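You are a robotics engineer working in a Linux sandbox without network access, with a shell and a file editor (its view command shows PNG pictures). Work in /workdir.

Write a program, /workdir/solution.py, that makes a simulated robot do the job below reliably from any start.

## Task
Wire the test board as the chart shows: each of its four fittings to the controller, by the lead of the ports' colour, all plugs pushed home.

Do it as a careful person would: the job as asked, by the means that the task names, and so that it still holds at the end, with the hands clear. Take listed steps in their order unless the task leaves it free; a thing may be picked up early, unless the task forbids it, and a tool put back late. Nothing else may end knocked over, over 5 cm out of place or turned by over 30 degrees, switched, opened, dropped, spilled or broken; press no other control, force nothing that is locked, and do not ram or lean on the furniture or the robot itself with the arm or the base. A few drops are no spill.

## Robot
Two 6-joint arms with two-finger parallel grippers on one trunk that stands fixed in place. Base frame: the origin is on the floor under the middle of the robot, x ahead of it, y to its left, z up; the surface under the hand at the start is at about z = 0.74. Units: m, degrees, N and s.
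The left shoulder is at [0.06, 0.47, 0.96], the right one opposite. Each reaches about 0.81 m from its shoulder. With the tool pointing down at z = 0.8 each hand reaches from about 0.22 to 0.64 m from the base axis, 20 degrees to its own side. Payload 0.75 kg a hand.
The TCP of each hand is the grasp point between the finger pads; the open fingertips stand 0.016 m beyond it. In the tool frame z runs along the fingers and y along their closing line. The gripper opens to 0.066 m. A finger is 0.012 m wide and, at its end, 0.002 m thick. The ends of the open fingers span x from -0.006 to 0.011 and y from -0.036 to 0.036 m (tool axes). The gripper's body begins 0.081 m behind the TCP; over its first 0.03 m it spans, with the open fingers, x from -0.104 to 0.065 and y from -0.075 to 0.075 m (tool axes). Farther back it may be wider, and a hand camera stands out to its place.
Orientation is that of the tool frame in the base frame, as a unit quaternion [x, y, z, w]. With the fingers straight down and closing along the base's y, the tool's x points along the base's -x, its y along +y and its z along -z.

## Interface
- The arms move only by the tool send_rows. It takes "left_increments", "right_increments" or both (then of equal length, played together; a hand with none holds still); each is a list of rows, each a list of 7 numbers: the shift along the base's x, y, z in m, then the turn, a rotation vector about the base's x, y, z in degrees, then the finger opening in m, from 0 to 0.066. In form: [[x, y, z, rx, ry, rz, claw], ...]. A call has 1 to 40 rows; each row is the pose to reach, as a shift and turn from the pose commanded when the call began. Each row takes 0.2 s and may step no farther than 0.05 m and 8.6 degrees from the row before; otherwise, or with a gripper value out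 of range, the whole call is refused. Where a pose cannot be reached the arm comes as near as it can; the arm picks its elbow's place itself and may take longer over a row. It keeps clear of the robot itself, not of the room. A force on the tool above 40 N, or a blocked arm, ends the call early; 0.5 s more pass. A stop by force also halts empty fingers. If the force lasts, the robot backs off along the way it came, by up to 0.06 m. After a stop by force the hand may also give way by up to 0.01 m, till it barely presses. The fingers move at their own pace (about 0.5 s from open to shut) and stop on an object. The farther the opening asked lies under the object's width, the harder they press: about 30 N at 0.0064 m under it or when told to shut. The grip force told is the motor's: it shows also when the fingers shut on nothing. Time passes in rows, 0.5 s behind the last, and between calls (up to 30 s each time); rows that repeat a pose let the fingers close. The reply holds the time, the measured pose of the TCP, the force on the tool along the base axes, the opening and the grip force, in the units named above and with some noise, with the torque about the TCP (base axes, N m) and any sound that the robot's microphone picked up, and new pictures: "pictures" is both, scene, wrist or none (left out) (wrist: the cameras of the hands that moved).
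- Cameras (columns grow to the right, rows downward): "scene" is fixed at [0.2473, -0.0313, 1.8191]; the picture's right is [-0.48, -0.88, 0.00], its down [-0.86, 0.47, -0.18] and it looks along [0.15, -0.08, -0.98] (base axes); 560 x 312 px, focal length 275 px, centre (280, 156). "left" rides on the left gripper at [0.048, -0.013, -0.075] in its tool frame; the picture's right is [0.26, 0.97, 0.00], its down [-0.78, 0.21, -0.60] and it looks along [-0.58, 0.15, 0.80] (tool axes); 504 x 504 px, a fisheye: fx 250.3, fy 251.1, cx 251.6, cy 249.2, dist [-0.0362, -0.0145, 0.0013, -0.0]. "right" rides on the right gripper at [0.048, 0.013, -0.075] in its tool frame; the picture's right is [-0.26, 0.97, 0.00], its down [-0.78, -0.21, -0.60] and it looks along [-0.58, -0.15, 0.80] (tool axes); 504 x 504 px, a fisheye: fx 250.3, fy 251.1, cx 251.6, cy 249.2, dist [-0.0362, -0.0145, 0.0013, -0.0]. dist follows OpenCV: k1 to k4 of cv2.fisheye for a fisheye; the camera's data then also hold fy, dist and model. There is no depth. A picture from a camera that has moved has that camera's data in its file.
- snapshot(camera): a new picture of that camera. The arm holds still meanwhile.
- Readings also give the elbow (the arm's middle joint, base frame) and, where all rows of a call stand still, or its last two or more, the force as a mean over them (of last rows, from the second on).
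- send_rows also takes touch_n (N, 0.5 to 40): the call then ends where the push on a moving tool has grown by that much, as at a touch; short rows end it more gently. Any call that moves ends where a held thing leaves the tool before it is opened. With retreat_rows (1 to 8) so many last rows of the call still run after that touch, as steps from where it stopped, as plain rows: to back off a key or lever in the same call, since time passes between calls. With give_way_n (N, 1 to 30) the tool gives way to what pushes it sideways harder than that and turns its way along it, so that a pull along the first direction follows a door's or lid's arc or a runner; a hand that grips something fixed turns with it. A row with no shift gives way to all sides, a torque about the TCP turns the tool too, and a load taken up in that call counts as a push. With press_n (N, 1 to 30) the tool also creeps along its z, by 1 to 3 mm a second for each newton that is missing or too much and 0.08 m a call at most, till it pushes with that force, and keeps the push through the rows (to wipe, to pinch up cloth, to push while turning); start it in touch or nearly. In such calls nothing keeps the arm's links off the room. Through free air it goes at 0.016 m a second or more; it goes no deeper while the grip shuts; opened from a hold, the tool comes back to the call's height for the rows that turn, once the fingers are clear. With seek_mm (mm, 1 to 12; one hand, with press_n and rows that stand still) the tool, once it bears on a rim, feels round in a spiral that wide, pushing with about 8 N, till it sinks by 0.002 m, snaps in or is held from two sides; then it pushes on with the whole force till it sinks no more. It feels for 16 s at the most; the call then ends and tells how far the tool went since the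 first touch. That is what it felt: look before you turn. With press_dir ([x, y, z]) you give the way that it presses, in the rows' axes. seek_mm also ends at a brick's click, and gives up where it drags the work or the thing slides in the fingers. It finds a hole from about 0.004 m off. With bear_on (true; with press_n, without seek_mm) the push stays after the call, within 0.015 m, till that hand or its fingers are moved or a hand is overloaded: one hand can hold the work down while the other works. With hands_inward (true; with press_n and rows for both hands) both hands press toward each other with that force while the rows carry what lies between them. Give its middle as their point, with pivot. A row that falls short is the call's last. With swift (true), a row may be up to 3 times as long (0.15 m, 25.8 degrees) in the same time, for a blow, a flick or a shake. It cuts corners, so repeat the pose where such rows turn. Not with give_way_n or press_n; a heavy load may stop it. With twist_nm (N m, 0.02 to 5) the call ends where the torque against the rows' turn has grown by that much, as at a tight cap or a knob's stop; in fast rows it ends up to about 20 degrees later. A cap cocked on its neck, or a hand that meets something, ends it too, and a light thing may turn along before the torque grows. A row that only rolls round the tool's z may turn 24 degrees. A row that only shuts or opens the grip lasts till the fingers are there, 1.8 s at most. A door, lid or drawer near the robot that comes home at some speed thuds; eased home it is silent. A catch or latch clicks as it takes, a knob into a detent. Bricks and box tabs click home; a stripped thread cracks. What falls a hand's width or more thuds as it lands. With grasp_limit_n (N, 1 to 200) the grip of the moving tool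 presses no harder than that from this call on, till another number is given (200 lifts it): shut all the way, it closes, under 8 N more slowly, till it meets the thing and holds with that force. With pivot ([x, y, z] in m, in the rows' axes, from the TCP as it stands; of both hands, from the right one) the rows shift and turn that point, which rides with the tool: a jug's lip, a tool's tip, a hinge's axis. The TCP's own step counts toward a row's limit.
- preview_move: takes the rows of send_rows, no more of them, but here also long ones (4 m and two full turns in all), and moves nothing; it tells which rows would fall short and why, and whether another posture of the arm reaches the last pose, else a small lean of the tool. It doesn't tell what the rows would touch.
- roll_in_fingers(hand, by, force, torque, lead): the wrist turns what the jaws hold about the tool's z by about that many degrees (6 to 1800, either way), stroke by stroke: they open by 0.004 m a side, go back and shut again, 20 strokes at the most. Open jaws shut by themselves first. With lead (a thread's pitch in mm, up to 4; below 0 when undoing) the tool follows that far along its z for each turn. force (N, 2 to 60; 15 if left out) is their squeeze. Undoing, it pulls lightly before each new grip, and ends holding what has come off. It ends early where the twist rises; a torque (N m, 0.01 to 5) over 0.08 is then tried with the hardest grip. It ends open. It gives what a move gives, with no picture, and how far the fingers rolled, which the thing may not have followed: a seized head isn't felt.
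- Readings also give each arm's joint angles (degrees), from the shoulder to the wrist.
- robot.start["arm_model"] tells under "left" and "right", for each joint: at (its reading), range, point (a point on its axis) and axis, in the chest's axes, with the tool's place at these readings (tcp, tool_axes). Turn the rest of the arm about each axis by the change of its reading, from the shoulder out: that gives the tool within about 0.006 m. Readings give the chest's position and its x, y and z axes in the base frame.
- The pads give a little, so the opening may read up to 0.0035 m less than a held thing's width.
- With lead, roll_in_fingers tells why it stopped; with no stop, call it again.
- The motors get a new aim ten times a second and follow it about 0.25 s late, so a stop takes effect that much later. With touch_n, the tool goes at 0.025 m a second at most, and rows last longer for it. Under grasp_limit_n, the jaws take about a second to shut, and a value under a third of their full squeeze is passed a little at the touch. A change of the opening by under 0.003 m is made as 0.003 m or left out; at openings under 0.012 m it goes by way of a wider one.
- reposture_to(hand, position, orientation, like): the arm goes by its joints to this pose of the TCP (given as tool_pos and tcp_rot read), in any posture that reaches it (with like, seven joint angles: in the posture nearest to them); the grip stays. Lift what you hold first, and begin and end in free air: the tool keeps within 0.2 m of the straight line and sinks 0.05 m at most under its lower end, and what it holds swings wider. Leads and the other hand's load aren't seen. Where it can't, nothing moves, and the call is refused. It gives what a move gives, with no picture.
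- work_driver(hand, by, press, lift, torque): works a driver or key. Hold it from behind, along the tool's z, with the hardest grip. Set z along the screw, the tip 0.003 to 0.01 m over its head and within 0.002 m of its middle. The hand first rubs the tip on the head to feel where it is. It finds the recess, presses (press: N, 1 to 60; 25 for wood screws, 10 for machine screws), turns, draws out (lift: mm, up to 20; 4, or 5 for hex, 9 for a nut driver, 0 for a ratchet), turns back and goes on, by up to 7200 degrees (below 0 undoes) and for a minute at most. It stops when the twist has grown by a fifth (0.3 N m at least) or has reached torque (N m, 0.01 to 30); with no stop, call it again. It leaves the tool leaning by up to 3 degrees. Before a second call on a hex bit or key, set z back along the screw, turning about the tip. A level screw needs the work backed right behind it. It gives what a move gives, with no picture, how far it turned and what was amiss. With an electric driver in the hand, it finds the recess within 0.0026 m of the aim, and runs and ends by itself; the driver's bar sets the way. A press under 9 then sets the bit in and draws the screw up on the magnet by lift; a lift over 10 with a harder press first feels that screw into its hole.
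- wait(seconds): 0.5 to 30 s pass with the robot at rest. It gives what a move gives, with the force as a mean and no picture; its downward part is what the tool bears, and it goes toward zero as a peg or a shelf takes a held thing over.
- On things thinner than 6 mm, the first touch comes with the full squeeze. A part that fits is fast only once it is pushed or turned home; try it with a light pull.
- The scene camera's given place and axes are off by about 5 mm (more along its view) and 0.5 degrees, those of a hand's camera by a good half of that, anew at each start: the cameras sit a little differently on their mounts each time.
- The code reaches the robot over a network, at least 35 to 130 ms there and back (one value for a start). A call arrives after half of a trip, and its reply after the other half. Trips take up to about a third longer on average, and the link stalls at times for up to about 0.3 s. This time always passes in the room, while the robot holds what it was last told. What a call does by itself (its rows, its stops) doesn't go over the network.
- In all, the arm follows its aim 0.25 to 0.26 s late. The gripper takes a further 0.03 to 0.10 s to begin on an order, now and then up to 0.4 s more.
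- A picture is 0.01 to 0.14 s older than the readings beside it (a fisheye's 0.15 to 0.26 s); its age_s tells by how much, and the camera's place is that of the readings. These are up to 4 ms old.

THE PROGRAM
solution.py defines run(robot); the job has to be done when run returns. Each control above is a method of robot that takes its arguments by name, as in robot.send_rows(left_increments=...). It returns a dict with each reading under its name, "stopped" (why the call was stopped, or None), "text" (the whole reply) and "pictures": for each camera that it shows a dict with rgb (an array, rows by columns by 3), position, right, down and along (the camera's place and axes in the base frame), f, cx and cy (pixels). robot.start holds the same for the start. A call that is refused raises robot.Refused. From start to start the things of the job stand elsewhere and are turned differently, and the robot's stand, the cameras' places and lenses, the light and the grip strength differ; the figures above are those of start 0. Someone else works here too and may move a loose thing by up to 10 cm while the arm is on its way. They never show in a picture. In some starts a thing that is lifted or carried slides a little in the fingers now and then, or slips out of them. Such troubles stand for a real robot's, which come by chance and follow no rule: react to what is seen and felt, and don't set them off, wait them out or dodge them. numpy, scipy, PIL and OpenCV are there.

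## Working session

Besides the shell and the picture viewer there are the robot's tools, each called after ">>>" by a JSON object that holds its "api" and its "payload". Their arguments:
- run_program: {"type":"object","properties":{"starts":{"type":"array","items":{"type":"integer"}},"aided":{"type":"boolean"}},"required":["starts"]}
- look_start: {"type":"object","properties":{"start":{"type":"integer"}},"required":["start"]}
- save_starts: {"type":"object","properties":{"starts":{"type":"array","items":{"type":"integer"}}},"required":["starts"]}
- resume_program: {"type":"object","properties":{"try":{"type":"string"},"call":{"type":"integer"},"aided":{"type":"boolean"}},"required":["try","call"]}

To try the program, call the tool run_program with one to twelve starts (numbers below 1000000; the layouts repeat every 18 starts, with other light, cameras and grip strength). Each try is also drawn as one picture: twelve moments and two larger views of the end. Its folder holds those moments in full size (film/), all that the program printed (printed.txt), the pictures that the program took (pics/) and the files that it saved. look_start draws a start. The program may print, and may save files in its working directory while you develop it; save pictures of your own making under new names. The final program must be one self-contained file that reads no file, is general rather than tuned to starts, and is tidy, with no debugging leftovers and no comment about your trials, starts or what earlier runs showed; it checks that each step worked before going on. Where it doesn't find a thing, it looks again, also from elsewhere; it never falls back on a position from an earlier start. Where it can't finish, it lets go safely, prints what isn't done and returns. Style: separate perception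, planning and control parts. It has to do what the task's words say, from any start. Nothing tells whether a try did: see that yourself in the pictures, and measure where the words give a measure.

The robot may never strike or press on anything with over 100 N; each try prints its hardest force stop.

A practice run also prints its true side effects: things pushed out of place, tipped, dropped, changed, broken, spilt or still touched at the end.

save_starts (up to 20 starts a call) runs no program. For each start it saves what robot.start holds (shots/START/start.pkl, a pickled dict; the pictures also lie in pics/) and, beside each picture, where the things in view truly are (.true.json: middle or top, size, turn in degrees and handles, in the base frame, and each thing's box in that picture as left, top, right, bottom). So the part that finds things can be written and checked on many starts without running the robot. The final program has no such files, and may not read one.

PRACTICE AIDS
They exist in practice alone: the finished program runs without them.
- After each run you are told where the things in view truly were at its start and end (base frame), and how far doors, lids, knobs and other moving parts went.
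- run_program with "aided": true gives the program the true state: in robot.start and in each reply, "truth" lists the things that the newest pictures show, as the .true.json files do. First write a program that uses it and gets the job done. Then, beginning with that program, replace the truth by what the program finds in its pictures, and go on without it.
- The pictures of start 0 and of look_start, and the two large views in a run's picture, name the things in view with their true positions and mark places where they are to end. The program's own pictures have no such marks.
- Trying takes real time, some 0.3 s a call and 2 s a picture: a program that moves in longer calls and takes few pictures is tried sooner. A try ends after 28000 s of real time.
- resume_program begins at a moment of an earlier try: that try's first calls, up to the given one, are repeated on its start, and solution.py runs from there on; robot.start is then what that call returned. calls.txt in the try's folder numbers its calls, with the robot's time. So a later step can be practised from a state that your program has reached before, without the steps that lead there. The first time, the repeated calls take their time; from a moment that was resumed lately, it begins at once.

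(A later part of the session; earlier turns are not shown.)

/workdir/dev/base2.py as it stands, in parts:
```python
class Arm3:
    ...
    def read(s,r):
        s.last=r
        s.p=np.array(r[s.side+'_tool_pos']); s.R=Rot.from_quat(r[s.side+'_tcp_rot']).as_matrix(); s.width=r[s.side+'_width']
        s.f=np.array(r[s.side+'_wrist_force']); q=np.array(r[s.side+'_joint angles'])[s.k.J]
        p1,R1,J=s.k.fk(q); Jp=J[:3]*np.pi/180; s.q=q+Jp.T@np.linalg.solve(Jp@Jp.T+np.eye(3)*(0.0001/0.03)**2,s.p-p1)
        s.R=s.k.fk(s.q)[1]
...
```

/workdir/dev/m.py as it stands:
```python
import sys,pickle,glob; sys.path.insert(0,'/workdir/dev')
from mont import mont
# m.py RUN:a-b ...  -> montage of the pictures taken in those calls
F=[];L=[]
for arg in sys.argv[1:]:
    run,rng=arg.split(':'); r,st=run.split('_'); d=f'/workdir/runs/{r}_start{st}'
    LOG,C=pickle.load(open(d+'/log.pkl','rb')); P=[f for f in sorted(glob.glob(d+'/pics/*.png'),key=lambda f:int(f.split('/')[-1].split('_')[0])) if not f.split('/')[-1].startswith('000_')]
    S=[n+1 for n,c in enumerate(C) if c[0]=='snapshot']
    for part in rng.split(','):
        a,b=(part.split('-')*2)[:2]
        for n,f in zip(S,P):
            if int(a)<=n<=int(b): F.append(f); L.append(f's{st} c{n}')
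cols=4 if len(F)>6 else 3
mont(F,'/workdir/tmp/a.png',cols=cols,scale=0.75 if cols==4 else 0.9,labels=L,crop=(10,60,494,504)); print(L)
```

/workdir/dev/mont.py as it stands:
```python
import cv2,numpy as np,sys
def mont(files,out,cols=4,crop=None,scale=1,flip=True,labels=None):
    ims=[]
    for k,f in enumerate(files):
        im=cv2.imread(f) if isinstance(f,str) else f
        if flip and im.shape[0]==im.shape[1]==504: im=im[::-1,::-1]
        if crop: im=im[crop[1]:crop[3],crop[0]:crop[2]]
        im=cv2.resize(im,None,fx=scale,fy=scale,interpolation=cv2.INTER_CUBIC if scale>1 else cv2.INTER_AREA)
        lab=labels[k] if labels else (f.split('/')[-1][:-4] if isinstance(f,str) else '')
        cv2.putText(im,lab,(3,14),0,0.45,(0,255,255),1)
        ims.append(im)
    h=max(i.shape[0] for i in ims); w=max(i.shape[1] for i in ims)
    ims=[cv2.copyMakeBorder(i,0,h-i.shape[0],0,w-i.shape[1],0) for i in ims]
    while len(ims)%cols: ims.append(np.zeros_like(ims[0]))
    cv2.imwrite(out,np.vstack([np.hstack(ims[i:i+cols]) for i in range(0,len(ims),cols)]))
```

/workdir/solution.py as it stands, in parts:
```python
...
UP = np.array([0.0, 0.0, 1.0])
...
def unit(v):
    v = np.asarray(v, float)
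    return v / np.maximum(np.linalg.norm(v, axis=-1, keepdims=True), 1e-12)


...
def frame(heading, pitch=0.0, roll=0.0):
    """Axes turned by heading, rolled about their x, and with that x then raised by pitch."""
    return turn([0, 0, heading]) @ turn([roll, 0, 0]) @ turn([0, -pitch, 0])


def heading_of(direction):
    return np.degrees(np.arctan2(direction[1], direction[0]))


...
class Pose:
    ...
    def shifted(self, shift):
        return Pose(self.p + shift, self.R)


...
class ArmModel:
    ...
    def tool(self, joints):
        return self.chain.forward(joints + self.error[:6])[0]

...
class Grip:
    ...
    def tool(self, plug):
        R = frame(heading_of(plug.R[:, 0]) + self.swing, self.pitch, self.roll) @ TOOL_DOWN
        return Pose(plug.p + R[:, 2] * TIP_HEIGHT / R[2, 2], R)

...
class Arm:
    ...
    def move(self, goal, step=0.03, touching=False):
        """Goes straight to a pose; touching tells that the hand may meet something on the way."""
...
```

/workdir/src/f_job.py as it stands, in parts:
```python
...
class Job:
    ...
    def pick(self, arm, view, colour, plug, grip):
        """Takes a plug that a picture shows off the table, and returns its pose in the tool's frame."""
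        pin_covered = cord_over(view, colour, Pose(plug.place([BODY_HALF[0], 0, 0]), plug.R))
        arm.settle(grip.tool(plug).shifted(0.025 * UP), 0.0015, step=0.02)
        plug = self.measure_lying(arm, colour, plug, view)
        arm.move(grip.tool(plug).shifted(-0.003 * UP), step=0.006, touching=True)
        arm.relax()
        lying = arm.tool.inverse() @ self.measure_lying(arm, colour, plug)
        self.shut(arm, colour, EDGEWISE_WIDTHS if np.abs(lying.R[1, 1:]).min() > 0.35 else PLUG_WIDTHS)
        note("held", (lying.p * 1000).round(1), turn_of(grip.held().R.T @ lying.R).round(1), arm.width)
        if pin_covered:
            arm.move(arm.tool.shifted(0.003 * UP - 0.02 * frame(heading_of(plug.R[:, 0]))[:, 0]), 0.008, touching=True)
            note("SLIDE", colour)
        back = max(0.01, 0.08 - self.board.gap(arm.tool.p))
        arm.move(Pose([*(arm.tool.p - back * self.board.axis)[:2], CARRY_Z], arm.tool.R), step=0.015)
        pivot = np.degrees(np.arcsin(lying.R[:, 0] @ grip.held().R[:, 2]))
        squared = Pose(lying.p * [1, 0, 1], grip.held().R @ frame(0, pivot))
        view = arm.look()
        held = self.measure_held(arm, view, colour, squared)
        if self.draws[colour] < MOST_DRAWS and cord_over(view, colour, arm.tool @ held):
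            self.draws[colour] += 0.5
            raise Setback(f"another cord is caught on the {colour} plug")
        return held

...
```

>>> {"api": "run_program", "payload": {"starts": [440,441,443,444,445,446,447,449,458,460], "aided": true}}

```text
start 440: the program ran to its end; ended at 847 s after 559 calls; force stops 0; side effects: none; picture: runs/043_start440/film.png
truly, at the start (base frame, m): red lead middle [0.292, -0.03, 0.744]; red plug middle [0.366, 0.063, 0.747], turned -55.0 degrees; red plug middle [0.402, 0.014, 0.747], turned -54.0 degrees; yellow lead middle [0.342, 0.233, 0.743]; yellow plug middle [0.413, 0.329, 0.747], turned -51.0 degrees; yellow plug middle [0.45, 0.282, 0.747], turned -51.0 degrees; blue lead middle [0.296, -0.182, 0.743]; blue plug middle [0.412, -0.208, 0.747], turned -88.0 degrees; blue plug middle [0.41, -0.148, 0.747], turned -88.0 degrees; green lead middle [0.275, -0.058, 0.746]; green plug middle [0.381, -0.105, 0.747], turned -98.0 degrees; green plug middle [0.395, -0.049, 0.747], turned -95.0 degrees; wiring chart middle [0.74, -0.113, 0.873], turned -92.0 degrees
truly, at the end (base frame, m): red lead middle [0.392, 0.17, 0.769]; red plug middle [0.479, 0.035, 0.778], turned 90.0 degrees; red plug middle [0.479, 0.31, 0.778], turned 90.0 degrees; yellow lead middle [0.368, 0.141, 0.76]; yellow plug middle [0.479, 0.2, 0.779], turned -90.0 degrees; yellow plug middle [0.479, 0.085, 0.779], turned -90.0 degrees; blue lead middle [0.368, -0.123, 0.758]; blue plug middle [0.479, -0.18, 0.779], turned -90.0 degrees; blue plug middle [0.479, -0.065, 0.779], turned -90.0 degrees; green lead middle [0.393, -0.152, 0.762]; green plug middle [0.479, -0.29, 0.779], turned -90.0 degrees; green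 plug middle [0.479, -0.015, 0.779], turned -90.0 degrees; brown box lid flap middle [0.375, 0.583, 0.741], turned to 0.0 degrees (shut 90.0, open 0.0); brown box right lid wing middle [0.264, 0.681, 0.741], turned to 0.0 degrees (shut 90.0, open 0.0); brown box lid middle [0.375, 0.684, 0.741], turned to 0.0 degrees (shut 90.0, open 0.0); brown box left lid wing middle [0.486, 0.681, 0.741], turned to 0.0 degrees (shut 90.0, open 0.0)
truly, parts that move: brown box lid flap turns from 90 (shut) to 0 (open) degrees: 0 at the start, 0 to 0 on the way, 0 at the end; brown box lid turns from 90 (shut) to 0 (open) degrees: 0 at the start, 0 to 0 on the way, 0 at the end; brown box right lid wing turns from 90 (shut) to 0 (open) degrees: 0 at the start, 0 to 0 on the way, 0 at the end; brown box left lid wing turns from 90 (shut) to 0 (open) degrees: 0 at the start, 0 to 0 on the way, 0 at the end

start 441: the program ran to its end; ended at 519 s after 374 calls; force stops 0; side effects: none; picture: runs/043_start441/film.png
truly, at the start (base frame, m): red lead middle [0.311, 0.018, 0.743]; red plug middle [0.42, 0.065, 0.747], turned -81.0 degrees; red plug middle [0.43, 0.006, 0.747], turned -81.0 degrees; yellow lead middle [0.349, 0.213, 0.743]; yellow plug middle [0.466, 0.236, 0.747], turned -93.0 degrees; yellow plug middle [0.462, 0.176, 0.747], turned -93.0 degrees; blue lead middle [0.326, -0.279, 0.743]; blue plug middle [0.425, -0.344, 0.747], turned -109.0 degrees; blue plug middle [0.445, -0.287, 0.747], turned -109.0 degrees; green lead middle [0.338, -0.097, 0.743]; green plug middle [0.447, -0.143, 0.747], turned -98.0 degrees; green plug middle [0.455, -0.084, 0.747], turned -98.0 degrees
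truly, at the end (base frame, m): red lead middle [0.391, 0.122, 0.764]; red plug middle [0.479, 0.26, 0.779], turned -90.0 degrees; red plug middle [0.479, -0.015, 0.779], turned -90.0 degrees; yellow lead middle [0.368, 0.093, 0.759]; yellow plug middle [0.479, 0.15, 0.779], turned -90.0 degrees; yellow plug middle [0.479, 0.035, 0.778], turned -90.0 degrees; blue lead middle [0.368, -0.174, 0.76]; blue plug middle [0.479, -0.23, 0.779], turned -90.0 degrees; blue plug middle [0.479, -0.115, 0.779], turned -90.0 degrees; green lead middle [0.392, -0.201, 0.766]; green plug middle [0.479, -0.34, 0.779], turned -90.0 degrees; green plug middle [0.479, -0.065, 0.78], turned -90.0 degrees; brown box lid flap middle [0.375, 0.533, 0.741], turned to 0.0 degrees (shut 90.0, open 0.0); brown box right lid wing middle [0.264, 0.631, 0.741], turned to 0.0 degrees (shut 90.0, open 0.0); brown box lid middle [0.375, 0.634, 0.741], turned to 0.0 degrees (shut 90.0, open 0.0); brown box left lid wing middle [0.486, 0.631, 0.741], turned to 0.0 degrees (shut 90.0, open 0.0)
truly, parts that move: brown box lid flap turns from 90 (shut) to 0 (open) degrees: 0 at the start, 0 to 0 on the way, 0 at the end; brown box lid turns from 90 (shut) to 0 (open) degrees: 0 at the start, 0 to 0 on the way, 0 at the end; brown box right lid wing turns from 90 (shut) to 0 (open) degrees: 0 at the start, 0 to 0 on the way, 0 at the end; brown box left lid wing turns from 90 (shut) to 0 (open) degrees: 0 at the start, 0 to 0 on the way, 0 at the end; brown box right back ear turns from 90 (shut) to 0 (open) degrees: 0 at the start, 0 to 0 on the way, 0 at the end

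start 443: the program ran to its end; ended at 511 s after 386 calls; force stops 0; side effects: none; picture: runs/043_start443/film.png
truly, at the start (base frame, m): red lead middle [0.306, 0.139, 0.743]; red plug middle [0.425, 0.148, 0.747], turned -101.0 degrees; red plug middle [0.414, 0.089, 0.747], turned -101.0 degrees; yellow lead middle [0.266, 0.265, 0.743]; yellow plug middle [0.383, 0.246, 0.747], turned -114.0 degrees; yellow plug middle [0.359, 0.191, 0.747], turned -114.0 degrees; blue lead middle [0.348, -0.212, 0.743]; blue plug middle [0.464, -0.242, 0.747], turned -90.0 degrees; blue plug middle [0.463, -0.182, 0.747], turned -90.0 degrees; green lead middle [0.334, -0.125, 0.743]; green plug middle [0.45, -0.099, 0.747], turned -63.0 degrees; green plug middle [0.422, -0.046, 0.747], turned -63.0 degrees
truly, at the end (base frame, m): red lead middle [0.391, 0.172, 0.764]; red plug middle [0.479, 0.31, 0.779], turned -90.0 degrees; red plug middle [0.479, 0.035, 0.779], turned -90.0 degrees; yellow lead middle [0.368, 0.144, 0.759]; yellow plug middle [0.479, 0.2, 0.778], turned -90.0 degrees; yellow plug middle [0.479, 0.085, 0.779], turned -90.0 degrees; blue lead middle [0.368, -0.123, 0.759]; blue plug middle [0.479, -0.18, 0.779], turned -90.0 degrees; blue plug middle [0.479, -0.065, 0.779], turned -90.0 degrees; green lead middle [0.392, -0.152, 0.764]; green plug middle [0.479, -0.29, 0.778], turned -90.0 degrees; green plug middle [0.479, -0.015, 0.779], turned -90.0 degrees; brown box lid flap middle [0.375, 0.583, 0.741], turned to 0.0 degrees (shut 90.0, open 0.0); brown box right lid wing middle [0.264, 0.681, 0.741], turned to 0.0 degrees (shut 90.0, open 0.0); brown box lid middle [0.375, 0.684, 0.741], turned to 0.0 degrees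 (shut 90.0, open 0.0); brown box left lid wing middle [0.486, 0.681, 0.741], turned to 0.0 degrees (shut 90.0, open 0.0)
truly, parts that move: brown box lid flap turns from 90 (shut) to 0 (open) degrees: 0 at the start, 0 to 0 on the way, 0 at the end; brown box lid turns from 90 (shut) to 0 (open) degrees: 0 at the start, 0 to 0 on the way, 0 at the end; brown box right lid wing turns from 90 (shut) to 0 (open) degrees: 0 at the start, 0 to 0 on the way, 0 at the end; brown box left lid wing turns from 90 (shut) to 0 (open) degrees: 0 at the start, 0 to 0 on the way, 0 at the end; brown box back wall turns from 90 (shut) to 0 (open) degrees: -0 at the start, -0 to -0 on the way, -0 at the end; brown box right back ear turns from 90 (shut) to 0 (open) degrees: 0 at the start, 0 to 0 on the way, 0 at the end

start 444: the program ran to its end; ended at 531 s after 395 calls; force stops 0; side effects: none; picture: runs/043_start444/film.png
truly, at the start (base frame, m): red lead middle [0.269, -0.034, 0.743]; red plug middle [0.352, 0.051, 0.747], turned -59.0 degrees; red plug middle [0.383, -0.001, 0.747], turned -59.0 degrees; yellow lead middle [0.282, 0.26, 0.743]; yellow plug middle [0.393, 0.218, 0.747], turned -125.0 degrees; yellow plug middle [0.359, 0.169, 0.747], turned -125.0 degrees; blue lead middle [0.337, -0.303, 0.743]; blue plug middle [0.453, -0.277, 0.747], turned -63.0 degrees; blue plug middle [0.426, -0.223, 0.747], turned -63.0 degrees; green lead middle [0.323, -0.109, 0.743]; green plug middle [0.435, -0.148, 0.747], turned -95.0 degrees; green plug middle [0.439, -0.089, 0.747], turned -95.0 degrees
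truly, at the end (base frame, m): red lead middle [0.391, 0.122, 0.763]; red plug middle [0.479, 0.26, 0.778], turned -90.0 degrees; red plug middle [0.479, -0.015, 0.778], turned -90.0 degrees; yellow lead middle [0.368, 0.093, 0.759]; yellow plug middle [0.479, 0.15, 0.779], turned -90.0 degrees; yellow plug middle [0.479, 0.035, 0.779], turned -90.0 degrees; blue lead middle [0.368, -0.173, 0.759]; blue plug middle [0.479, -0.23, 0.779], turned -90.0 degrees; blue plug middle [0.479, -0.115, 0.779], turned -90.0 degrees; green lead middle [0.392, -0.202, 0.765]; green plug middle [0.479, -0.34, 0.779], turned -90.0 degrees; green plug middle [0.479, -0.065, 0.778], turned -89.0 degrees; brown box lid flap middle [0.375, 0.533, 0.741], turned to 0.0 degrees (shut 90.0, open 0.0); brown box right lid wing middle [0.264, 0.631, 0.741], turned to 0.0 degrees (shut 90.0, open 0.0); brown box lid middle [0.375, 0.634, 0.741], turned to 0.0 degrees (shut 90.0, open 0.0); brown box left lid wing middle [0.486, 0.631, 0.741], turned to 0.0 degrees (shut 90.0, open 0.0)
truly, parts that move: brown box lid flap turns from 90 (shut) to 0 (open) degrees: 0 at the start, 0 to 0 on the way, 0 at the end; brown box lid turns from 90 (shut) to 0 (open) degrees: 0 at the start, 0 to 0 on the way, 0 at the end; brown box right lid wing turns from 90 (shut) to 0 (open) degrees: 0 at the start, 0 to 0 on the way, 0 at the end; brown box left lid wing turns from 90 (shut) to 0 (open) degrees: 0 at the start, 0 to 0 on the way, 0 at the end

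start 445: the program ran to its end; ended at 533 s after 390 calls; force stops 0; side effects: none; picture: runs/043_start445/film.png
truly, at the start (base frame, m): red lead middle [0.266, 0.092, 0.743]; red plug middle [0.384, 0.083, 0.747], turned -109.0 degrees; red plug middle [0.364, 0.026, 0.747], turned -109.0 degrees; yellow lead middle [0.258, 0.279, 0.743]; yellow plug middle [0.371, 0.242, 0.747], turned -123.0 degrees; yellow plug middle [0.338, 0.192, 0.747], turned -123.0 degrees; blue lead middle [0.345, -0.31, 0.743]; blue plug middle [0.462, -0.325, 0.747], turned -83.0 degrees; blue plug middle [0.455, -0.266, 0.747], turned -83.0 degrees; green lead middle [0.322, -0.004, 0.743]; green plug middle [0.425, -0.058, 0.747], turned -107.0 degrees; green plug middle [0.443, 0.0, 0.747], turned -107.0 degrees
truly, at the end (base frame, m): red lead middle [0.391, 0.172, 0.763]; red plug middle [0.479, 0.31, 0.779], turned -90.0 degrees; red plug middle [0.479, 0.035, 0.778], turned -90.0 degrees; yellow lead middle [0.368, 0.144, 0.758]; yellow plug middle [0.479, 0.2, 0.779], turned -90.0 degrees; yellow plug middle [0.479, 0.085, 0.778], turned -91.0 degrees; blue lead middle [0.368, -0.124, 0.758]; blue plug middle [0.479, -0.18, 0.778], turned -90.0 degrees; blue plug middle [0.479, -0.065, 0.778], turned -90.0 degrees; green lead middle [0.392, -0.154, 0.763]; green plug middle [0.479, -0.29, 0.778], turned -90.0 degrees; green plug middle [0.479, -0.015, 0.779], turned -90.0 degrees; brown box lid flap middle [0.375, 0.583, 0.741], turned to 0.0 degrees (shut 90.0, open 0.0); brown box lid middle [0.375, 0.684, 0.741], turned to 0.0 degrees (shut 90.0, open 0.0); brown box left lid wing middle [0.486, 0.681, 0.741], turned to 0.0 degrees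 (shut 90.0, open 0.0)
truly, parts that move: brown box lid flap turns from 90 (shut) to 0 (open) degrees: 0 at the start, 0 to 0 on the way, 0 at the end; brown box lid turns from 90 (shut) to 0 (open) degrees: 0 at the start, 0 to 0 on the way, 0 at the end; brown box right lid wing turns from 90 (shut) to 0 (open) degrees: 0 at the start, 0 to 0 on the way, 0 at the end; brown box left lid wing turns from 90 (shut) to 0 (open) degrees: 0 at the start, 0 to 0 on the way, 0 at the end; brown box back wall turns from 90 (shut) to 0 (open) degrees: -0 at the start, -0 to -0 on the way, -0 at the end

start 446: the program ran to its end; ended at 552 s after 389 calls; force stops 0; side effects: none; picture: runs/043_start446/film.png
truly, at the start (base frame, m): red lead middle [0.317, 0.062, 0.743]; red plug middle [0.436, 0.054, 0.747], turned -109.0 degrees; red plug middle [0.417, -0.003, 0.747], turned -109.0 degrees; yellow lead middle [0.331, 0.159, 0.743]; yellow plug middle [0.446, 0.189, 0.747], turned -90.0 degrees; yellow plug middle [0.446, 0.129, 0.747], turned -90.0 degrees; blue lead middle [0.345, -0.238, 0.743]; blue plug middle [0.463, -0.249, 0.747], turned -81.0 degrees; blue plug middle [0.453, -0.19, 0.747], turned -81.0 degrees; green lead middle [0.344, -0.138, 0.743]; green plug middle [0.461, -0.154, 0.747], turned -83.0 degrees; green plug middle [0.454, -0.094, 0.747], turned -83.0 degrees
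truly, at the end (base frame, m): red lead middle [0.391, 0.174, 0.765]; red plug middle [0.479, 0.31, 0.779], turned -90.0 degrees; red plug middle [0.479, 0.035, 0.778], turned -91.0 degrees; yellow lead middle [0.368, 0.145, 0.757]; yellow plug middle [0.479, 0.2, 0.778], turned -90.0 degrees; yellow plug middle [0.479, 0.085, 0.778], turned -90.0 degrees; blue lead middle [0.368, -0.124, 0.758]; blue plug middle [0.479, -0.18, 0.778], turned -90.0 degrees; blue plug middle [0.479, -0.065, 0.778], turned -90.0 degrees; green lead middle [0.392, -0.151, 0.763]; green plug middle [0.479, -0.29, 0.778], turned -91.0 degrees; green plug middle [0.479, -0.015, 0.778], turned -90.0 degrees; brown box lid flap middle [0.375, 0.583, 0.741], turned to 0.0 degrees (shut 90.0, open 0.0); brown box lid middle [0.375, 0.684, 0.741], turned to 0.0 degrees (shut 90.0, open 0.0); brown box left lid wing middle [0.486, 0.681, 0.741], turned to 0.0 degrees (shut 90.0, open 0.0)
truly, parts that move: brown box lid flap turns from 90 (shut) to 0 (open) degrees: 0 at the start, 0 to 0 on the way, 0 at the end; brown box lid turns from 90 (shut) to 0 (open) degrees: 0 at the start, 0 to 0 on the way, 0 at the end; brown box right lid wing turns from 90 (shut) to 0 (open) degrees: 0 at the start, 0 to 0 on the way, 0 at the end; brown box left lid wing turns from 90 (shut) to 0 (open) degrees: 0 at the start, 0 to 0 on the way, 0 at the end

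start 447: the program ran to its end; ended at 630 s after 423 calls; force stops 1, the hardest at 40 N; side effects: none; picture: runs/043_start447/film.png
truly, at the start (base frame, m): red lead middle [0.371, 0.054, 0.743]; red plug middle [0.456, 0.139, 0.747], turned -65.0 degrees; red plug middle [0.485, 0.084, 0.747], turned -55.0 degrees; yellow lead middle [0.261, 0.185, 0.743]; yellow plug middle [0.356, 0.256, 0.747], turned -68.0 degrees; yellow plug middle [0.379, 0.201, 0.747], turned -68.0 degrees; blue lead middle [0.347, -0.057, 0.744]; blue plug middle [0.424, -0.149, 0.747], turned -123.0 degrees; blue plug middle [0.458, -0.097, 0.747], turned -125.0 degrees; green lead middle [0.293, 0.032, 0.745]; green plug middle [0.409, -0.02, 0.747], turned -99.0 degrees; green plug middle [0.404, 0.06, 0.747], turned -102.0 degrees
truly, at the end (base frame, m): red lead middle [0.442, 0.223, 0.763]; red plug middle [0.529, 0.361, 0.778], turned -91.0 degrees; red plug middle [0.529, 0.085, 0.779], turned -90.0 degrees; yellow lead middle [0.418, 0.194, 0.758]; yellow plug middle [0.529, 0.25, 0.779], turned -90.0 degrees; yellow plug middle [0.529, 0.135, 0.778], turned -90.0 degrees; blue lead middle [0.418, -0.073, 0.759]; blue plug middle [0.529, -0.13, 0.779], turned -90.0 degrees; blue plug middle [0.529, -0.015, 0.779], turned -90.0 degrees; green lead middle [0.451, -0.101, 0.765]; green plug middle [0.529, 0.035, 0.779], turned -89.0 degrees; green plug middle [0.529, -0.24, 0.778], turned -90.0 degrees; brown box lid flap middle [0.425, 0.633, 0.741], turned to 0.0 degrees (shut 90.0, open 0.0); brown box right lid wing middle [0.314, 0.731, 0.741], turned to 0.0 degrees (shut 90.0, open 0.0); brown box lid middle [0.425, 0.735, 0.741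], turned to 0.0 degrees (shut 90.0, open 0.0)
truly, parts that move: brown box lid flap turns from 90 (shut) to 0 (open) degrees: 0 at the start, 0 to 0 on the way, 0 at the end; brown box right lid wing turns from 90 (shut) to 0 (open) degrees: 0 at the start, 0 to 0 on the way, 0 at the end; brown box lid turns from 90 (shut) to 0 (open) degrees: 0 at the start, 0 to 0 on the way, 0 at the end; brown box left lid wing turns from 90 (shut) to 0 (open) degrees: 0 at the start, 0 to 0 on the way, 0 at the end

start 449: the program ran to its end; ended at 542 s after 390 calls; force stops 0; side effects: none; picture: runs/043_start449/film.png
truly, at the start (base frame, m): red lead middle [0.344, 0.115, 0.743]; red plug middle [0.46, 0.139, 0.747], turned -93.0 degrees; red plug middle [0.457, 0.079, 0.747], turned -93.0 degrees; yellow lead middle [0.362, 0.28, 0.743]; yellow plug middle [0.481, 0.275, 0.747], turned -107.0 degrees; yellow plug middle [0.464, 0.218, 0.747], turned -107.0 degrees; blue lead middle [0.324, -0.141, 0.743]; blue plug middle [0.412, -0.221, 0.747], turned -118.0 degrees; blue plug middle [0.44, -0.168, 0.747], turned -118.0 degrees; green lead middle [0.373, -0.007, 0.743]; green plug middle [0.479, -0.06, 0.747], turned -102.0 degrees; green plug middle [0.492, -0.001, 0.747], turned -102.0 degrees
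truly, at the end (base frame, m): red lead middle [0.44, 0.224, 0.765]; red plug middle [0.529, 0.36, 0.778], turned -90.0 degrees; red plug middle [0.529, 0.085, 0.779], turned -91.0 degrees; yellow lead middle [0.418, 0.192, 0.758]; yellow plug middle [0.529, 0.25, 0.779], turned -90.0 degrees; yellow plug middle [0.529, 0.135, 0.779], turned -90.0 degrees; blue lead middle [0.418, -0.073, 0.76]; blue plug middle [0.529, -0.13, 0.779], turned -90.0 degrees; blue plug middle [0.529, -0.015, 0.779], turned -90.0 degrees; green lead middle [0.442, -0.102, 0.765]; green plug middle [0.529, -0.24, 0.779], turned -90.0 degrees; green plug middle [0.529, 0.035, 0.779], turned -90.0 degrees; brown box lid flap middle [0.425, 0.633, 0.741], turned to 0.0 degrees (shut 90.0, open 0.0); brown box lid middle [0.425, 0.734, 0.741], turned to 0.0 degrees (shut 90.0, open 0.0)
truly, parts that move: brown box lid flap turns from 90 (shut) to 0 (open) degrees: 0 at the start, 0 to 0 on the way, 0 at the end; brown box right lid wing turns from 90 (shut) to 0 (open) degrees: 0 at the start, 0 to 0 on the way, 0 at the end; brown box lid turns from 90 (shut) to 0 (open) degrees: 0 at the start, 0 to 0 on the way, 0 at the end; brown box left lid wing turns from 90 (shut) to 0 (open) degrees: 0 at the start, 0 to 0 on the way, 0 at the end

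start 458: the program ran to its end; ended at 674 s after 464 calls; force stops 0; side effects: none; picture: runs/043_start458/film.png
truly, at the start (base frame, m): red lead middle [0.292, -0.03, 0.744]; red plug middle [0.366, 0.063, 0.747], turned -55.0 degrees; red plug middle [0.402, 0.014, 0.747], turned -53.0 degrees; yellow lead middle [0.342, 0.233, 0.743]; yellow plug middle [0.412, 0.329, 0.747], turned -51.0 degrees; yellow plug middle [0.45, 0.283, 0.747], turned -51.0 degrees; blue lead middle [0.297, -0.182, 0.743]; blue plug middle [0.412, -0.207, 0.747], turned -88.0 degrees; blue plug middle [0.41, -0.147, 0.747], turned -88.0 degrees; green lead middle [0.275, -0.058, 0.746]; green plug middle [0.381, -0.105, 0.747], turned -98.0 degrees; green plug middle [0.396, -0.049, 0.747], turned -95.0 degrees; wiring chart middle [0.74, -0.113, 0.873], turned -92.0 degrees
truly, at the end (base frame, m): red lead middle [0.391, 0.172, 0.765]; red plug middle [0.479, 0.31, 0.779], turned -90.0 degrees; red plug middle [0.479, 0.035, 0.779], turned -90.0 degrees; yellow lead middle [0.368, 0.142, 0.758]; yellow plug middle [0.479, 0.2, 0.779], turned -90.0 degrees; yellow plug middle [0.479, 0.085, 0.779], turned -90.0 degrees; blue lead middle [0.368, -0.123, 0.758]; blue plug middle [0.479, -0.18, 0.779], turned -90.0 degrees; blue plug middle [0.479, -0.065, 0.778], turned -90.0 degrees; green lead middle [0.392, -0.151, 0.766]; green plug middle [0.479, -0.29, 0.779], turned -91.0 degrees; green plug middle [0.479, -0.015, 0.779], turned -90.0 degrees; brown box lid flap middle [0.375, 0.583, 0.741], turned to 0.0 degrees (shut 90.0, open 0.0); brown box lid middle [0.375, 0.685, 0.741], turned to 0.0 degrees (shut 90.0, open 0.0); brown box left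 lid wing middle [0.486, 0.681, 0.741], turned to 0.0 degrees (shut 90.0, open 0.0)
truly, parts that move: brown box lid flap turns from 90 (shut) to 0 (open) degrees: 0 at the start, 0 to 0 on the way, 0 at the end; brown box lid turns from 90 (shut) to 0 (open) degrees: 0 at the start, 0 to 0 on the way, 0 at the end; brown box right lid wing turns from 90 (shut) to 0 (open) degrees: 0 at the start, 0 to 0 on the way, 0 at the end; brown box left lid wing turns from 90 (shut) to 0 (open) degrees: 0 at the start, 0 to 0 on the way, 0 at the end; brown box back wall turns from 90 (shut) to 0 (open) degrees: -0 at the start, -0 to -0 on the way, -0 at the end

start 460: the program ran to its end; ended at 623 s after 449 calls; force stops 0; side effects: none; picture: runs/043_start460/film.png
truly, at the start (base frame, m): red lead middle [0.342, -0.026, 0.745]; red plug middle [0.42, 0.069, 0.747], turned -53.0 degrees; red plug middle [0.449, 0.016, 0.747], turned -52.0 degrees; yellow lead middle [0.283, 0.259, 0.743]; yellow plug middle [0.399, 0.284, 0.747], turned -93.0 degrees; yellow plug middle [0.397, 0.224, 0.747], turned -93.0 degrees; blue lead middle [0.325, -0.139, 0.743]; blue plug middle [0.414, -0.217, 0.747], turned -118.0 degrees; blue plug middle [0.442, -0.164, 0.747], turned -118.0 degrees; green lead middle [0.311, -0.049, 0.744]; green plug middle [0.424, -0.086, 0.747], turned -96.0 degrees; green plug middle [0.427, -0.028, 0.747], turned -92.0 degrees
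truly, at the end (base frame, m): red lead middle [0.391, 0.172, 0.766]; red plug middle [0.479, 0.31, 0.778], turned -90.0 degrees; red plug middle [0.479, 0.035, 0.779], turned -91.0 degrees; yellow lead middle [0.368, 0.141, 0.759]; yellow plug middle [0.479, 0.2, 0.779], turned -90.0 degrees; yellow plug middle [0.479, 0.085, 0.779], turned -90.0 degrees; blue lead middle [0.369, -0.125, 0.758]; blue plug middle [0.479, -0.18, 0.779], turned -90.0 degrees; blue plug middle [0.479, -0.065, 0.779], turned -90.0 degrees; green lead middle [0.392, -0.153, 0.766]; green plug middle [0.479, -0.29, 0.779], turned -90.0 degrees; green plug middle [0.479, -0.015, 0.779], turned -90.0 degrees; brown box lid flap middle [0.375, 0.583, 0.741], turned to 0.0 degrees (shut 90.0, open 0.0); brown box lid middle [0.375, 0.684, 0.741], turned to 0.0 degrees (shut 90.0, open 0.0); brown box left lid wing middle [0.486, 0.681, 0.741], turned to 0.0 degrees (shut 90.0, open 0.0)
truly, parts that move: brown box lid flap turns from 90 (shut) to 0 (open) degrees: 0 at the start, 0 to 0 on the way, 0 at the end; brown box lid turns from 90 (shut) to 0 (open) degrees: 0 at the start, 0 to 0 on the way, 0 at the end; brown box right lid wing turns from 90 (shut) to 0 (open) degrees: 0 at the start, 0 to 0 on the way, 0 at the end; brown box left lid wing turns from 90 (shut) to 0 (open) degrees: 0 at the start, 0 to 0 on the way, 0 at the end; brown box back wall turns from 90 (shut) to 0 (open) degrees: -0 at the start, -0 to -0 on the way, -0 at the end
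```

```bash
cd /workdir; python3 dev/s.py 043
```

```text
043_start440 558 |g~ h? h |y +12 |y +12 |g~ h |b +15 |r~ DRAW@188(red 5.8 1.0 0.058 10) h |b +12 |r~ h |r DRAW@267(red 5.9 1.9 0.082 10) h |r DRAW@287(red 7.7 0.6 0.04 10) h |r~ h? h |g~ h? h? h |r +12 h? h |g +15 |r TRACKED@443(red 0.0 0.0) MOVED@443(red) |g DRAW@450(green 3.7 2.5 0.04 20) h |g +12 |r +12 END@558(8 ) ## 
043_start441 373 |g +18 |r +15 |r~ h |y +15 |y +12 |g~ h |b +15 |b +12 |r +12 |g +12 END@373(8 ) ## 
043_start443 385 |g +12 |y~ h? h |r +15 |y +15 h |y +15 |g~ h |b +15 |b +15 |r +15 |g +15 END@385(7 ) ## 
043_start444 394 |r +12 |r~ h |y +15 |g +15 |g~ h |r~ h |y +12 |b +15 |b +15 |r +12 |g +15 END@394(8 ) ## 
043_start445 389 |r~ h |y +15 y:1.5 |y X[ 2.9 -1.2 -0.4]@111 27 +15 |g~ h |g +15 |r +15 |b +15 |b +15 |r +12 |g +15 END@389(8 ) ## 
043_start446 388 |r~ h |g +15 |b +15 |r +12 h |y +12 |r~ h |y +18 |g~ h |b +12 |g +15 |r +12 END@388(8 ) ## 
043_start447 422 |r~ h |b +15 |b +15 |g~ DRAW@142(green 4.8 6.5 0.082 20) h |y +15 h |y +12 |r +12 |g +12 |g +15 |r +12 END@422(8 ) ## 
043_start449 389 |g +12 |g~ h |b +15 |b +12 |r +12 r:1.4 h? h |r~ h |y SETBACK@223(left hand was stopped: stopped in ) h? h |g +9 |y +9 |y +12 |r +12 END@389(8 ) ## 
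043_start458 463 |g~ h? h? h |y +15 |y +15 |g~ h |r PROPPED@156(red 0.985 [0.387, -0.107, 0.754]) +15 h |g +15 |b DRAW@230(blue 4.1 3.1 0.089 10) h? h |b +15 |g~ h? h? h |b +15 |r +12 |g TRACKED@392(green 1.0 15.866) DRAW@392(green 3.4 1.4 0.069 10) h |g +15 END@463(8 ) ## 
043_start460 448 |g~ h? h |r~ h |y +15 |y +12 |g +15 h |r~ h? h |g~ h |b +15 |b +15 |r +12 |r +15 |g +15 END@448(8 ) ## 
```

```bash
cd /workdir && python3 - <<'E'
import pickle,glob,numpy as np
for d in sorted(glob.glob('runs/043*')):
    LOG,C=pickle.load(open(d+'/log.pkl','rb'))
    for n,c in enumerate(C):
        if c[2].get('stopped'): print(d[-3:],n+1,c[2]['stopped'][:230])
    print(d[-3:],[int(np.linalg.norm(C[e['n']-1][2][e['side']+'_wrist_force'])) for e in LOG if e['tag']=='follow'])
E
awk '$1>=88 && $1<=130' runs/043_start445/notes.txt | grep -v "settle\|near" | cut -c1-150 | head -34;  awk '$1>=210 && $1<=236' runs/043_start449/notes.txt | cut -c1-170; grep -B4 -A1 "stopped" runs/043_start447/notes.txt | cut -c1-150
```

```text
440 [25, 22, 28, 24, 30, 19, 29, 19]
441 [28, 27, 30, 25, 24, 23, 23, 26]
443 [26, 32, 24, 26, 28, 25, 25, 27]
444 [24, 31, 25, 28, 24, 23, 24, 24]
445 [28, 23, 27, 29, 26, 26, 21, 23]
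446 [25, 26, 25, 24, 29, 24, 23, 25]
447 148 stopped in row 1 (right hand): the force on the tool passed its limit at 40 N (the readings are from after the stop); the commanded pose is now the measured one
447 [30, 27, 30, 28, 27, 30, 27, 22]
449 222 stopped in row 6 (left hand): the held thing left the tool; the commanded pose is now the measured one
449 [28, 32, 26, 25, 23, 21, 26, 27]
458 [22, 23, 25, 27, 27, 28, 26, 27]
460 [30, 21, 23, 27, 25, 18, 23, 27]
89 pick 1.0 true [0.385, 0.242, 0.747] yaw 39.0 tilt 90 est-true [ 2.8 -2.2  0.5]
90 held [ 1.3  2.6 13.3] [1.4 0.2 0.3] 0.013 
92 inhand 0.7846 [-0.6  1.2  1.7] [ 0.   3.8 -0.1] true [0.376, 0.24, 0.812] yaw 37.0 tilt 91 est-true [ 1.5 -2.5  1.6]
96 inhand 0.8939 [-1.  -0.   0.6] [ 0. -0. -0.] true [0.44, 0.201, 0.778] yaw -1.0 tilt 95 est-true [ 0.7 -2.2  2.7]
96 ring 0.7083 [ 0.5 -0.3  0.2] 
101 before [-2.5 -0.   0.5] true [0.47, 0.201, 0.777] yaw -2.0 tilt 94 est-true [ 1.7 -3.   2.9]
102 step 0 [-1.8 -0.2  0.3] 
103 step 3 [-0.9 -0.1  0.2] 
104 step 6 [ 0.8 -0.3  0.5] 
105 step 6 [ 1.  -0.4  0.3] 
106 step 9 [ 1.4 -0.6  0.1] 
107 step 12 [ 1.6 -0.7 -0. ] 
108 step 15 [ 1.9 -0.8 -0. ] 
109 step 18 [ 2.2 -1.  -0.2] 
110 step 21 [ 2.3 -1.1 -0.3] 
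111 step 24 [ 2.9 -1.2 -0.4] 
111 push [ 2.9 -1.2 -0.4]  27 None true [0.475, 0.2, 0.776] yaw -1.0 tilt 97 est-true [ 2.1 -3.   3.1]
114 inhand 0.8788 [ 0.4  0.2 -0.8] [ 0.  -4.8  0. ] true [0.441, 0.199, 0.778] yaw -1.0 tilt 96 est-true [ 1.9 -1.9  1.4]
114 ring 0.8472 [ 0.5 -0.4  0.5] 
119 before [-2.2 -0.2 -0.9] true [0.47, 0.2, 0.779] yaw 0.0 tilt 92 est-true [ 2.  -2.4  1.8]
120 step 0 [-1.9 -0.  -1.2] 
121 step 3 [-0.5 -0.3 -1.2] 
122 step 3 [ 0.2 -0.3 -1.2] 
123 step 6 [ 1.3 -0.3 -1.3] 
124 step 9 [ 2.2 -0.5 -1.4] 
125 step 12 [ 3.  -0.3 -1.2] 
126 step 15 [ 7.  -0.3 -1.1] 
126 push [ 7.  -0.3 -1.1] snap 15 None true [0.479, 0.2, 0.778] yaw -1.0 tilt 92 est-true [ 2.2 -2.2  2.4]
127 follow [ 7.4 -0.4 -1.4]  15 None true [0.479, 0.2, 0.778] yaw -1.0 tilt 92 est-true [ 2.6 -2.4  2.2]
212 HINT left red 0 
212 map 
212 PLAN yellow [0.465 0.217 0.747] -17 to [0.544 0.134 0.779] left 20 7 0 1.6 0 False 
216 settle 0.0012 0 
217 pick 0.9851 true [0.464, 0.218, 0.747] yaw -17.0 tilt 90 est-true [-0.9 -2.1  2.1]
220 pick 1.0 true [0.464, 0.218, 0.747] yaw -17.0 tilt 90 est-true [-0.9 -2.   1.2]
221 held [-1.  -0.9 12.7] [-8.2  0.2 -0.4] 0.0128 
223 SETBACK the left hand was stopped: stopped in row 6 (left hand): the held thing left the 
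226 HINT left yellow 1 
228 HINT left yellow 0 
228 map 
228 PLAN green [ 0.463 -0.087  0.747] -35 to [ 0.543 -0.241  0.779] right 25 0 0 0.8 0 False 
233 settle 0.0032 0 
234 settle 0.0015 1 
235 settle 0.0017 2 
236 pick 1.0 true [0.465, -0.086, 0.747] yaw -34.0 tilt 90 est-true [-0.1 -1.5  1. ]
```

```bash
cd /workdir && python3 - <<'E'
import pickle,glob,numpy as np
LOG,C=pickle.load(open('runs/043_start447/log.pkl','rb'))
for n in range(143,152):
    nm,kw,r=C[n-1]
    print(n,nm,len(kw.get('right_increments',[])),np.round(kw.get('right_increments',[[0]])[-1],3),r['right_tool_pos'],r['right_wrist_force'],r['right_width'])
P=[];D=[]
for d in sorted(glob.glob('runs/0[34]*')):
    try: LOG,C=pickle.load(open(d+'/log.pkl','rb'))
    except Exception: continue
    for e in LOG:
        if e['tag'] in('held','CORDW'):
            f=[]
            for k in range(e['n']-4,e['n']):
                nm,kw,r=C[k]
                s=[x for x in('left','right') if x+'_increments' in kw]
                if s: f.append(np.linalg.norm(r[s[0]+'_wrist_force']))
            (P if e['tag']=='held' else D).append(max(f))
print(np.percentile(P,[50,90,99,100]),np.percentile(D,[50,90,99,100]),len(P),len(D))
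E
```

```text
143 send_rows 4 [ 0.024  0.006 -0.04   1.813 -0.352  2.157  0.028] [0.4081, 0.0848, 0.7826] [-1.6, -3.0, 2.8] 0.0278Traceback (most recent call last):
  File "<stdin>", line 5, in <module>
KeyError: 'right_tool_pos'
```

```bash
cd /workdir && python3 - <<'E'
import pickle,glob,numpy as np
LOG,C=pickle.load(open('runs/043_start447/log.pkl','rb'))
for n in range(143,152):
    nm,kw,r=C[n-1]
    print(n,nm,len(kw.get('right_increments',[])),np.round(kw.get('right_increments',[[0]])[-1],3),r.get('right_tool_pos'),r.get('right_wrist_force'),r.get('right_width'))
P=[];D=[]
for d in sorted(glob.glob('runs/0[34]*')):
    try: LOG,C=pickle.load(open(d+'/log.pkl','rb'))
    except Exception: continue
    for e in LOG:
        if e['tag'] in('held','CORDW'):
            f=[0]
            for k in range(e['n']-4,e['n']):
                nm,kw,r=C[k]
                s=[x for x in('left','right') if x+'_increments' in kw]
                if s: f.append(np.linalg.norm(r[s[0]+'_wrist_force']))
            (P if e['tag']=='held' else D).append(max(f))
print(np.percentile(P,[50,90,99,100]),np.percentile(D,[50,90,99,100]),len(P),len(D))
E
python3 dev/m.py 043_447:140-165
```

```text
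143 send_rows 4 [ 0.024  0.006 -0.04   1.813 -0.352  2.157  0.028] [0.4081, 0.0848, 0.7826] [-1.6, -3.0, 2.8] 0.0278
144 snapshot 0 [0] None None None
145 send_rows 6 [-0.007  0.004 -0.026 -0.336  0.12   0.993  0.028] [0.4065, 0.0857, 0.762] [-6.1, -12.8, 8.5] 0.0281
146 send_rows 4 [ 0.003 -0.002  0.011  0.592 -0.427 -0.446  0.028] [0.4065, 0.0857, 0.762] [1.6, 5.4, -1.2] 0.0278
147 snapshot 0 [0] None None None
148 send_rows 4 [ 0.  0.  0. -0.  0.  0.  0.] [0.4054, 0.0874, 0.7665] [-2.2, -4.0, 1.8] 0.013
149 send_rows 5 [-0.013  0.001  0.062  0.009  0.022  0.155  0.   ] [0.3963, 0.0856, 0.8141] [5.3, 11.2, -3.4] 0.013
150 snapshot 0 [0] None None None
151 send_rows 3 [ 0.003  0.003  0.015  0.812 -0.356 -0.204  0.   ] [0.3964, 0.0868, 0.8234] [1.4, 2.1, -3.6] 0.013
[ 8.89662794 13.53452121 20.54905276 23.77898232] [11.31819952 17.47603082 22.4113403  23.18296789] 318 30
['s447 c142', 's447 c144', 's447 c147', 's447 c150', 's447 c158', 's447 c160', 's447 c162']
```

View /workdir/tmp/a.png

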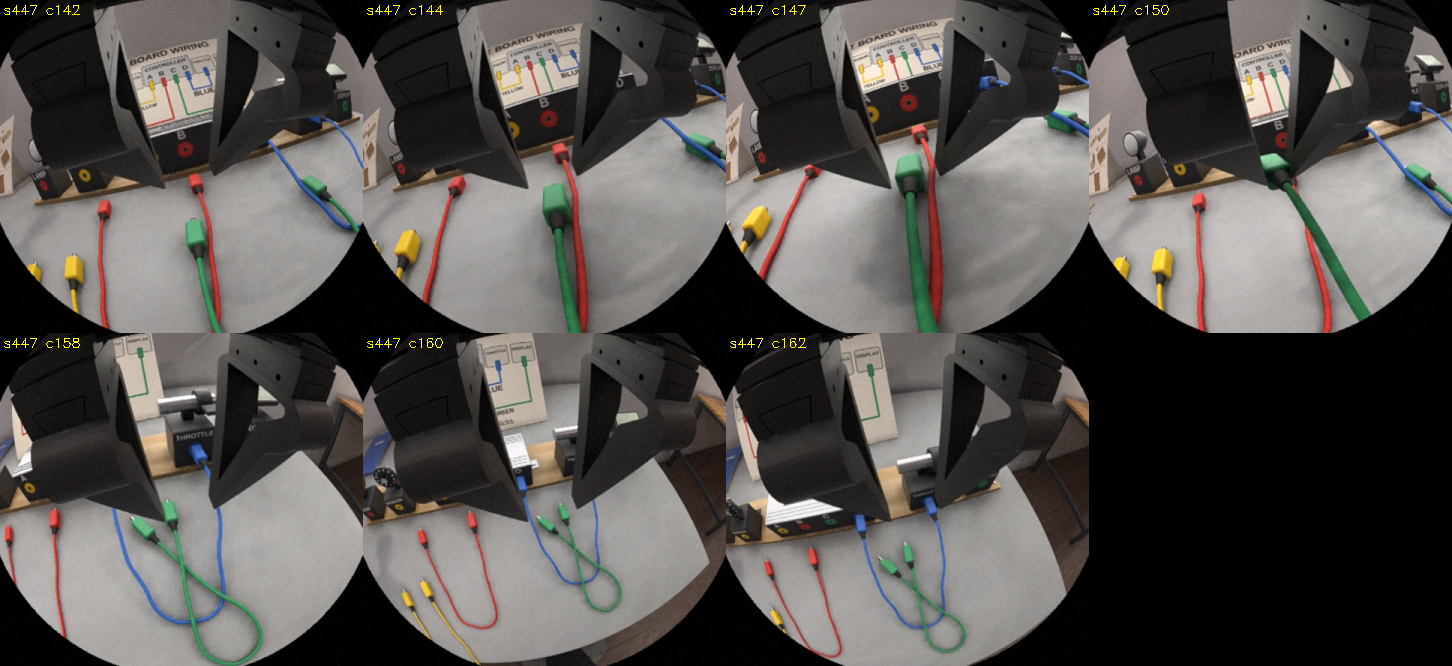

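```bash
cd /workdir && python3 - <<'E'
p='src/f_job.py'; s=open(p).read()
s=s.replace('''        """Takes a plug that a picture shows off the table, and returns its pose in the tool's frame."""
''','''        """Takes a plug that a picture shows off the table, and returns its pose in the tool's frame.

        A pin that lies under another cord is first slid out backward, so that it does not hook that cord.
        """
''')
s=s.replace('''            arm.move(arm.tool.shifted(0.003 * UP - 0.02 * frame(heading_of(plug.R[:, 0]))[:, 0]), 0.008, touching=True)
''','''            forward = unit(plug.R[:, 0] * [1, 1, 0])
            arm.move(arm.tool.shifted(0.003 * UP - 0.02 * forward), step=0.008, touching=True)
''')
open(p,'w').write(s)
E
python3 release.py && cp solution.py tmp/release_044.py && md5sum solution.py && python3 -m pyflakes solution.py 2>&1 | head; sed -n '/    def pick/,/    def draw_out/p;/    def push_home/,/    def lay_down/p' solution.py; grep -n -i "start [0-9]\|trial\|debug\|TODO\|note(" solution.py
```

```text
1816 lines False
565d370f2444d5d75feea25fbd39d00e  solution.py
python3.13: No module named pyflakes
    def pick(self, arm, view, colour, plug, grip):
        """Takes a plug that a picture shows off the table, and returns its pose in the tool's frame.

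        A pin that lies under another cord is first slid out backward, so that it does not hook that cord.
        """
        pin_covered = cord_over(view, colour, Pose(plug.place([BODY_HALF[0], 0, 0]), plug.R))
        arm.settle(grip.tool(plug).shifted(0.025 * UP), 0.0015, step=0.02)
        plug = self.measure_lying(arm, colour, plug, view)
        arm.move(grip.tool(plug).shifted(-0.003 * UP), step=0.006, touching=True)
        arm.relax()
        lying = arm.tool.inverse() @ self.measure_lying(arm, colour, plug)
        self.shut(arm, colour, EDGEWISE_WIDTHS if np.abs(lying.R[1, 1:]).min() > 0.35 else PLUG_WIDTHS)
        if pin_covered:
            forward = unit(plug.R[:, 0] * [1, 1, 0])
            arm.move(arm.tool.shifted(0.003 * UP - 0.02 * forward), step=0.008, touching=True)
        back = max(0.01, 0.08 - self.board.gap(arm.tool.p))
        arm.move(Pose([*(arm.tool.p - back * self.board.axis)[:2], CARRY_Z], arm.tool.R), step=0.015)
        pivot = np.degrees(np.arcsin(lying.R[:, 0] @ grip.held().R[:, 2]))
        squared = Pose(lying.p * [1, 0, 1], grip.held().R @ frame(0, pivot))
        view = arm.look()
        held = self.measure_held(arm, view, colour, squared)
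        if self.draws[colour] < MOST_DRAWS and cord_over(view, colour, arm.tool @ held):
            self.draws[colour] += 0.5
            raise Setback(f"another cord is caught on the {colour} plug")
        return held

    def draw_out(self, arm, view, colour, plug, leads):
    def push_home(self, arm, hole, held, roll):
        """Feeds the pin into a hole and pushes ever harder while it sticks. Tells whether the plug snapped in."""
        axis = self.board.axis

        def offset():
            return (arm.tool @ held).place([PIN_TIP, 0, 0]) - hole.centre

        def lean(depth, force):
            goal = self.board.seat(hole, -depth, roll) @ held.inverse()
            arm.lean(goal.shifted(trim), hole.centre, axis, force)

        trim = np.zeros(3)
        arm.move(self.board.seat(hole, 0.012, roll) @ held.inverse(), step=0.008)
        for depth in (-0.009, -0.0065, -0.004, -0.002):
            lean(depth, 0)
            trim -= 0.6 * np.clip(offset() - depth * axis, -0.003, 0.003)
        force, depth = 0, offset() @ axis
        for _ in range(20):
            lean(depth + 0.002, force)
            before, depth = depth, offset() @ axis
            if depth - before < 0.0012:
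                force += 3
            if "snap" in arm.heard or arm.stopped or force > (24 if depth > -0.001 else 12) or depth > 0.016:
                break
        snapped = "snap" in arm.heard
        if snapped and not arm.stopped:
            lean(depth + 0.002, FOLLOW_THROUGH * force)
        arm.relax()
        return snapped or "snap" in arm.heard

    def insert(self, arm, port, held):
        """Carries the held plug to its port and pushes it home. Returns its pose in the hand if it did not go in."""
        board, colour = self.board, port.colour
        cost, roll = best_roll(arm.model, board, port, held)
        if cost < np.inf:
            arm.move((board.seat(port, 0.05, roll) @ held.inverse()).shifted(0.035 * UP), step=0.02)
            arm.settle(board.seat(port, 0.032, roll) @ held.inverse(), 0.002, step=0.008)
            for aim in AIMS:
                view = arm.look()
                held = self.measure_held(arm, view, colour, held)
                if best_roll(arm.model, board, port, held)[0] == np.inf:
                    break
                centre, share = fit_ring(view, colour, port.centre, board.heading, [0.0004, 0.003, 0.003])
                hole = Port(colour, (centre if share > 0.4 else port.centre) + frame(board.heading) @ [0, *aim])
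                if self.push_home(arm, hole, held, roll):
                    port.plugged, port.side, port.joints = True, arm.side, arm.joints
                    return None
                arm.move(board.seat(port, 0.032, roll) @ held.inverse(), step=0.005, touching=True)
        port.failures += 1
        return held

    def lay_down(self, arm, colour, held, spots):
```

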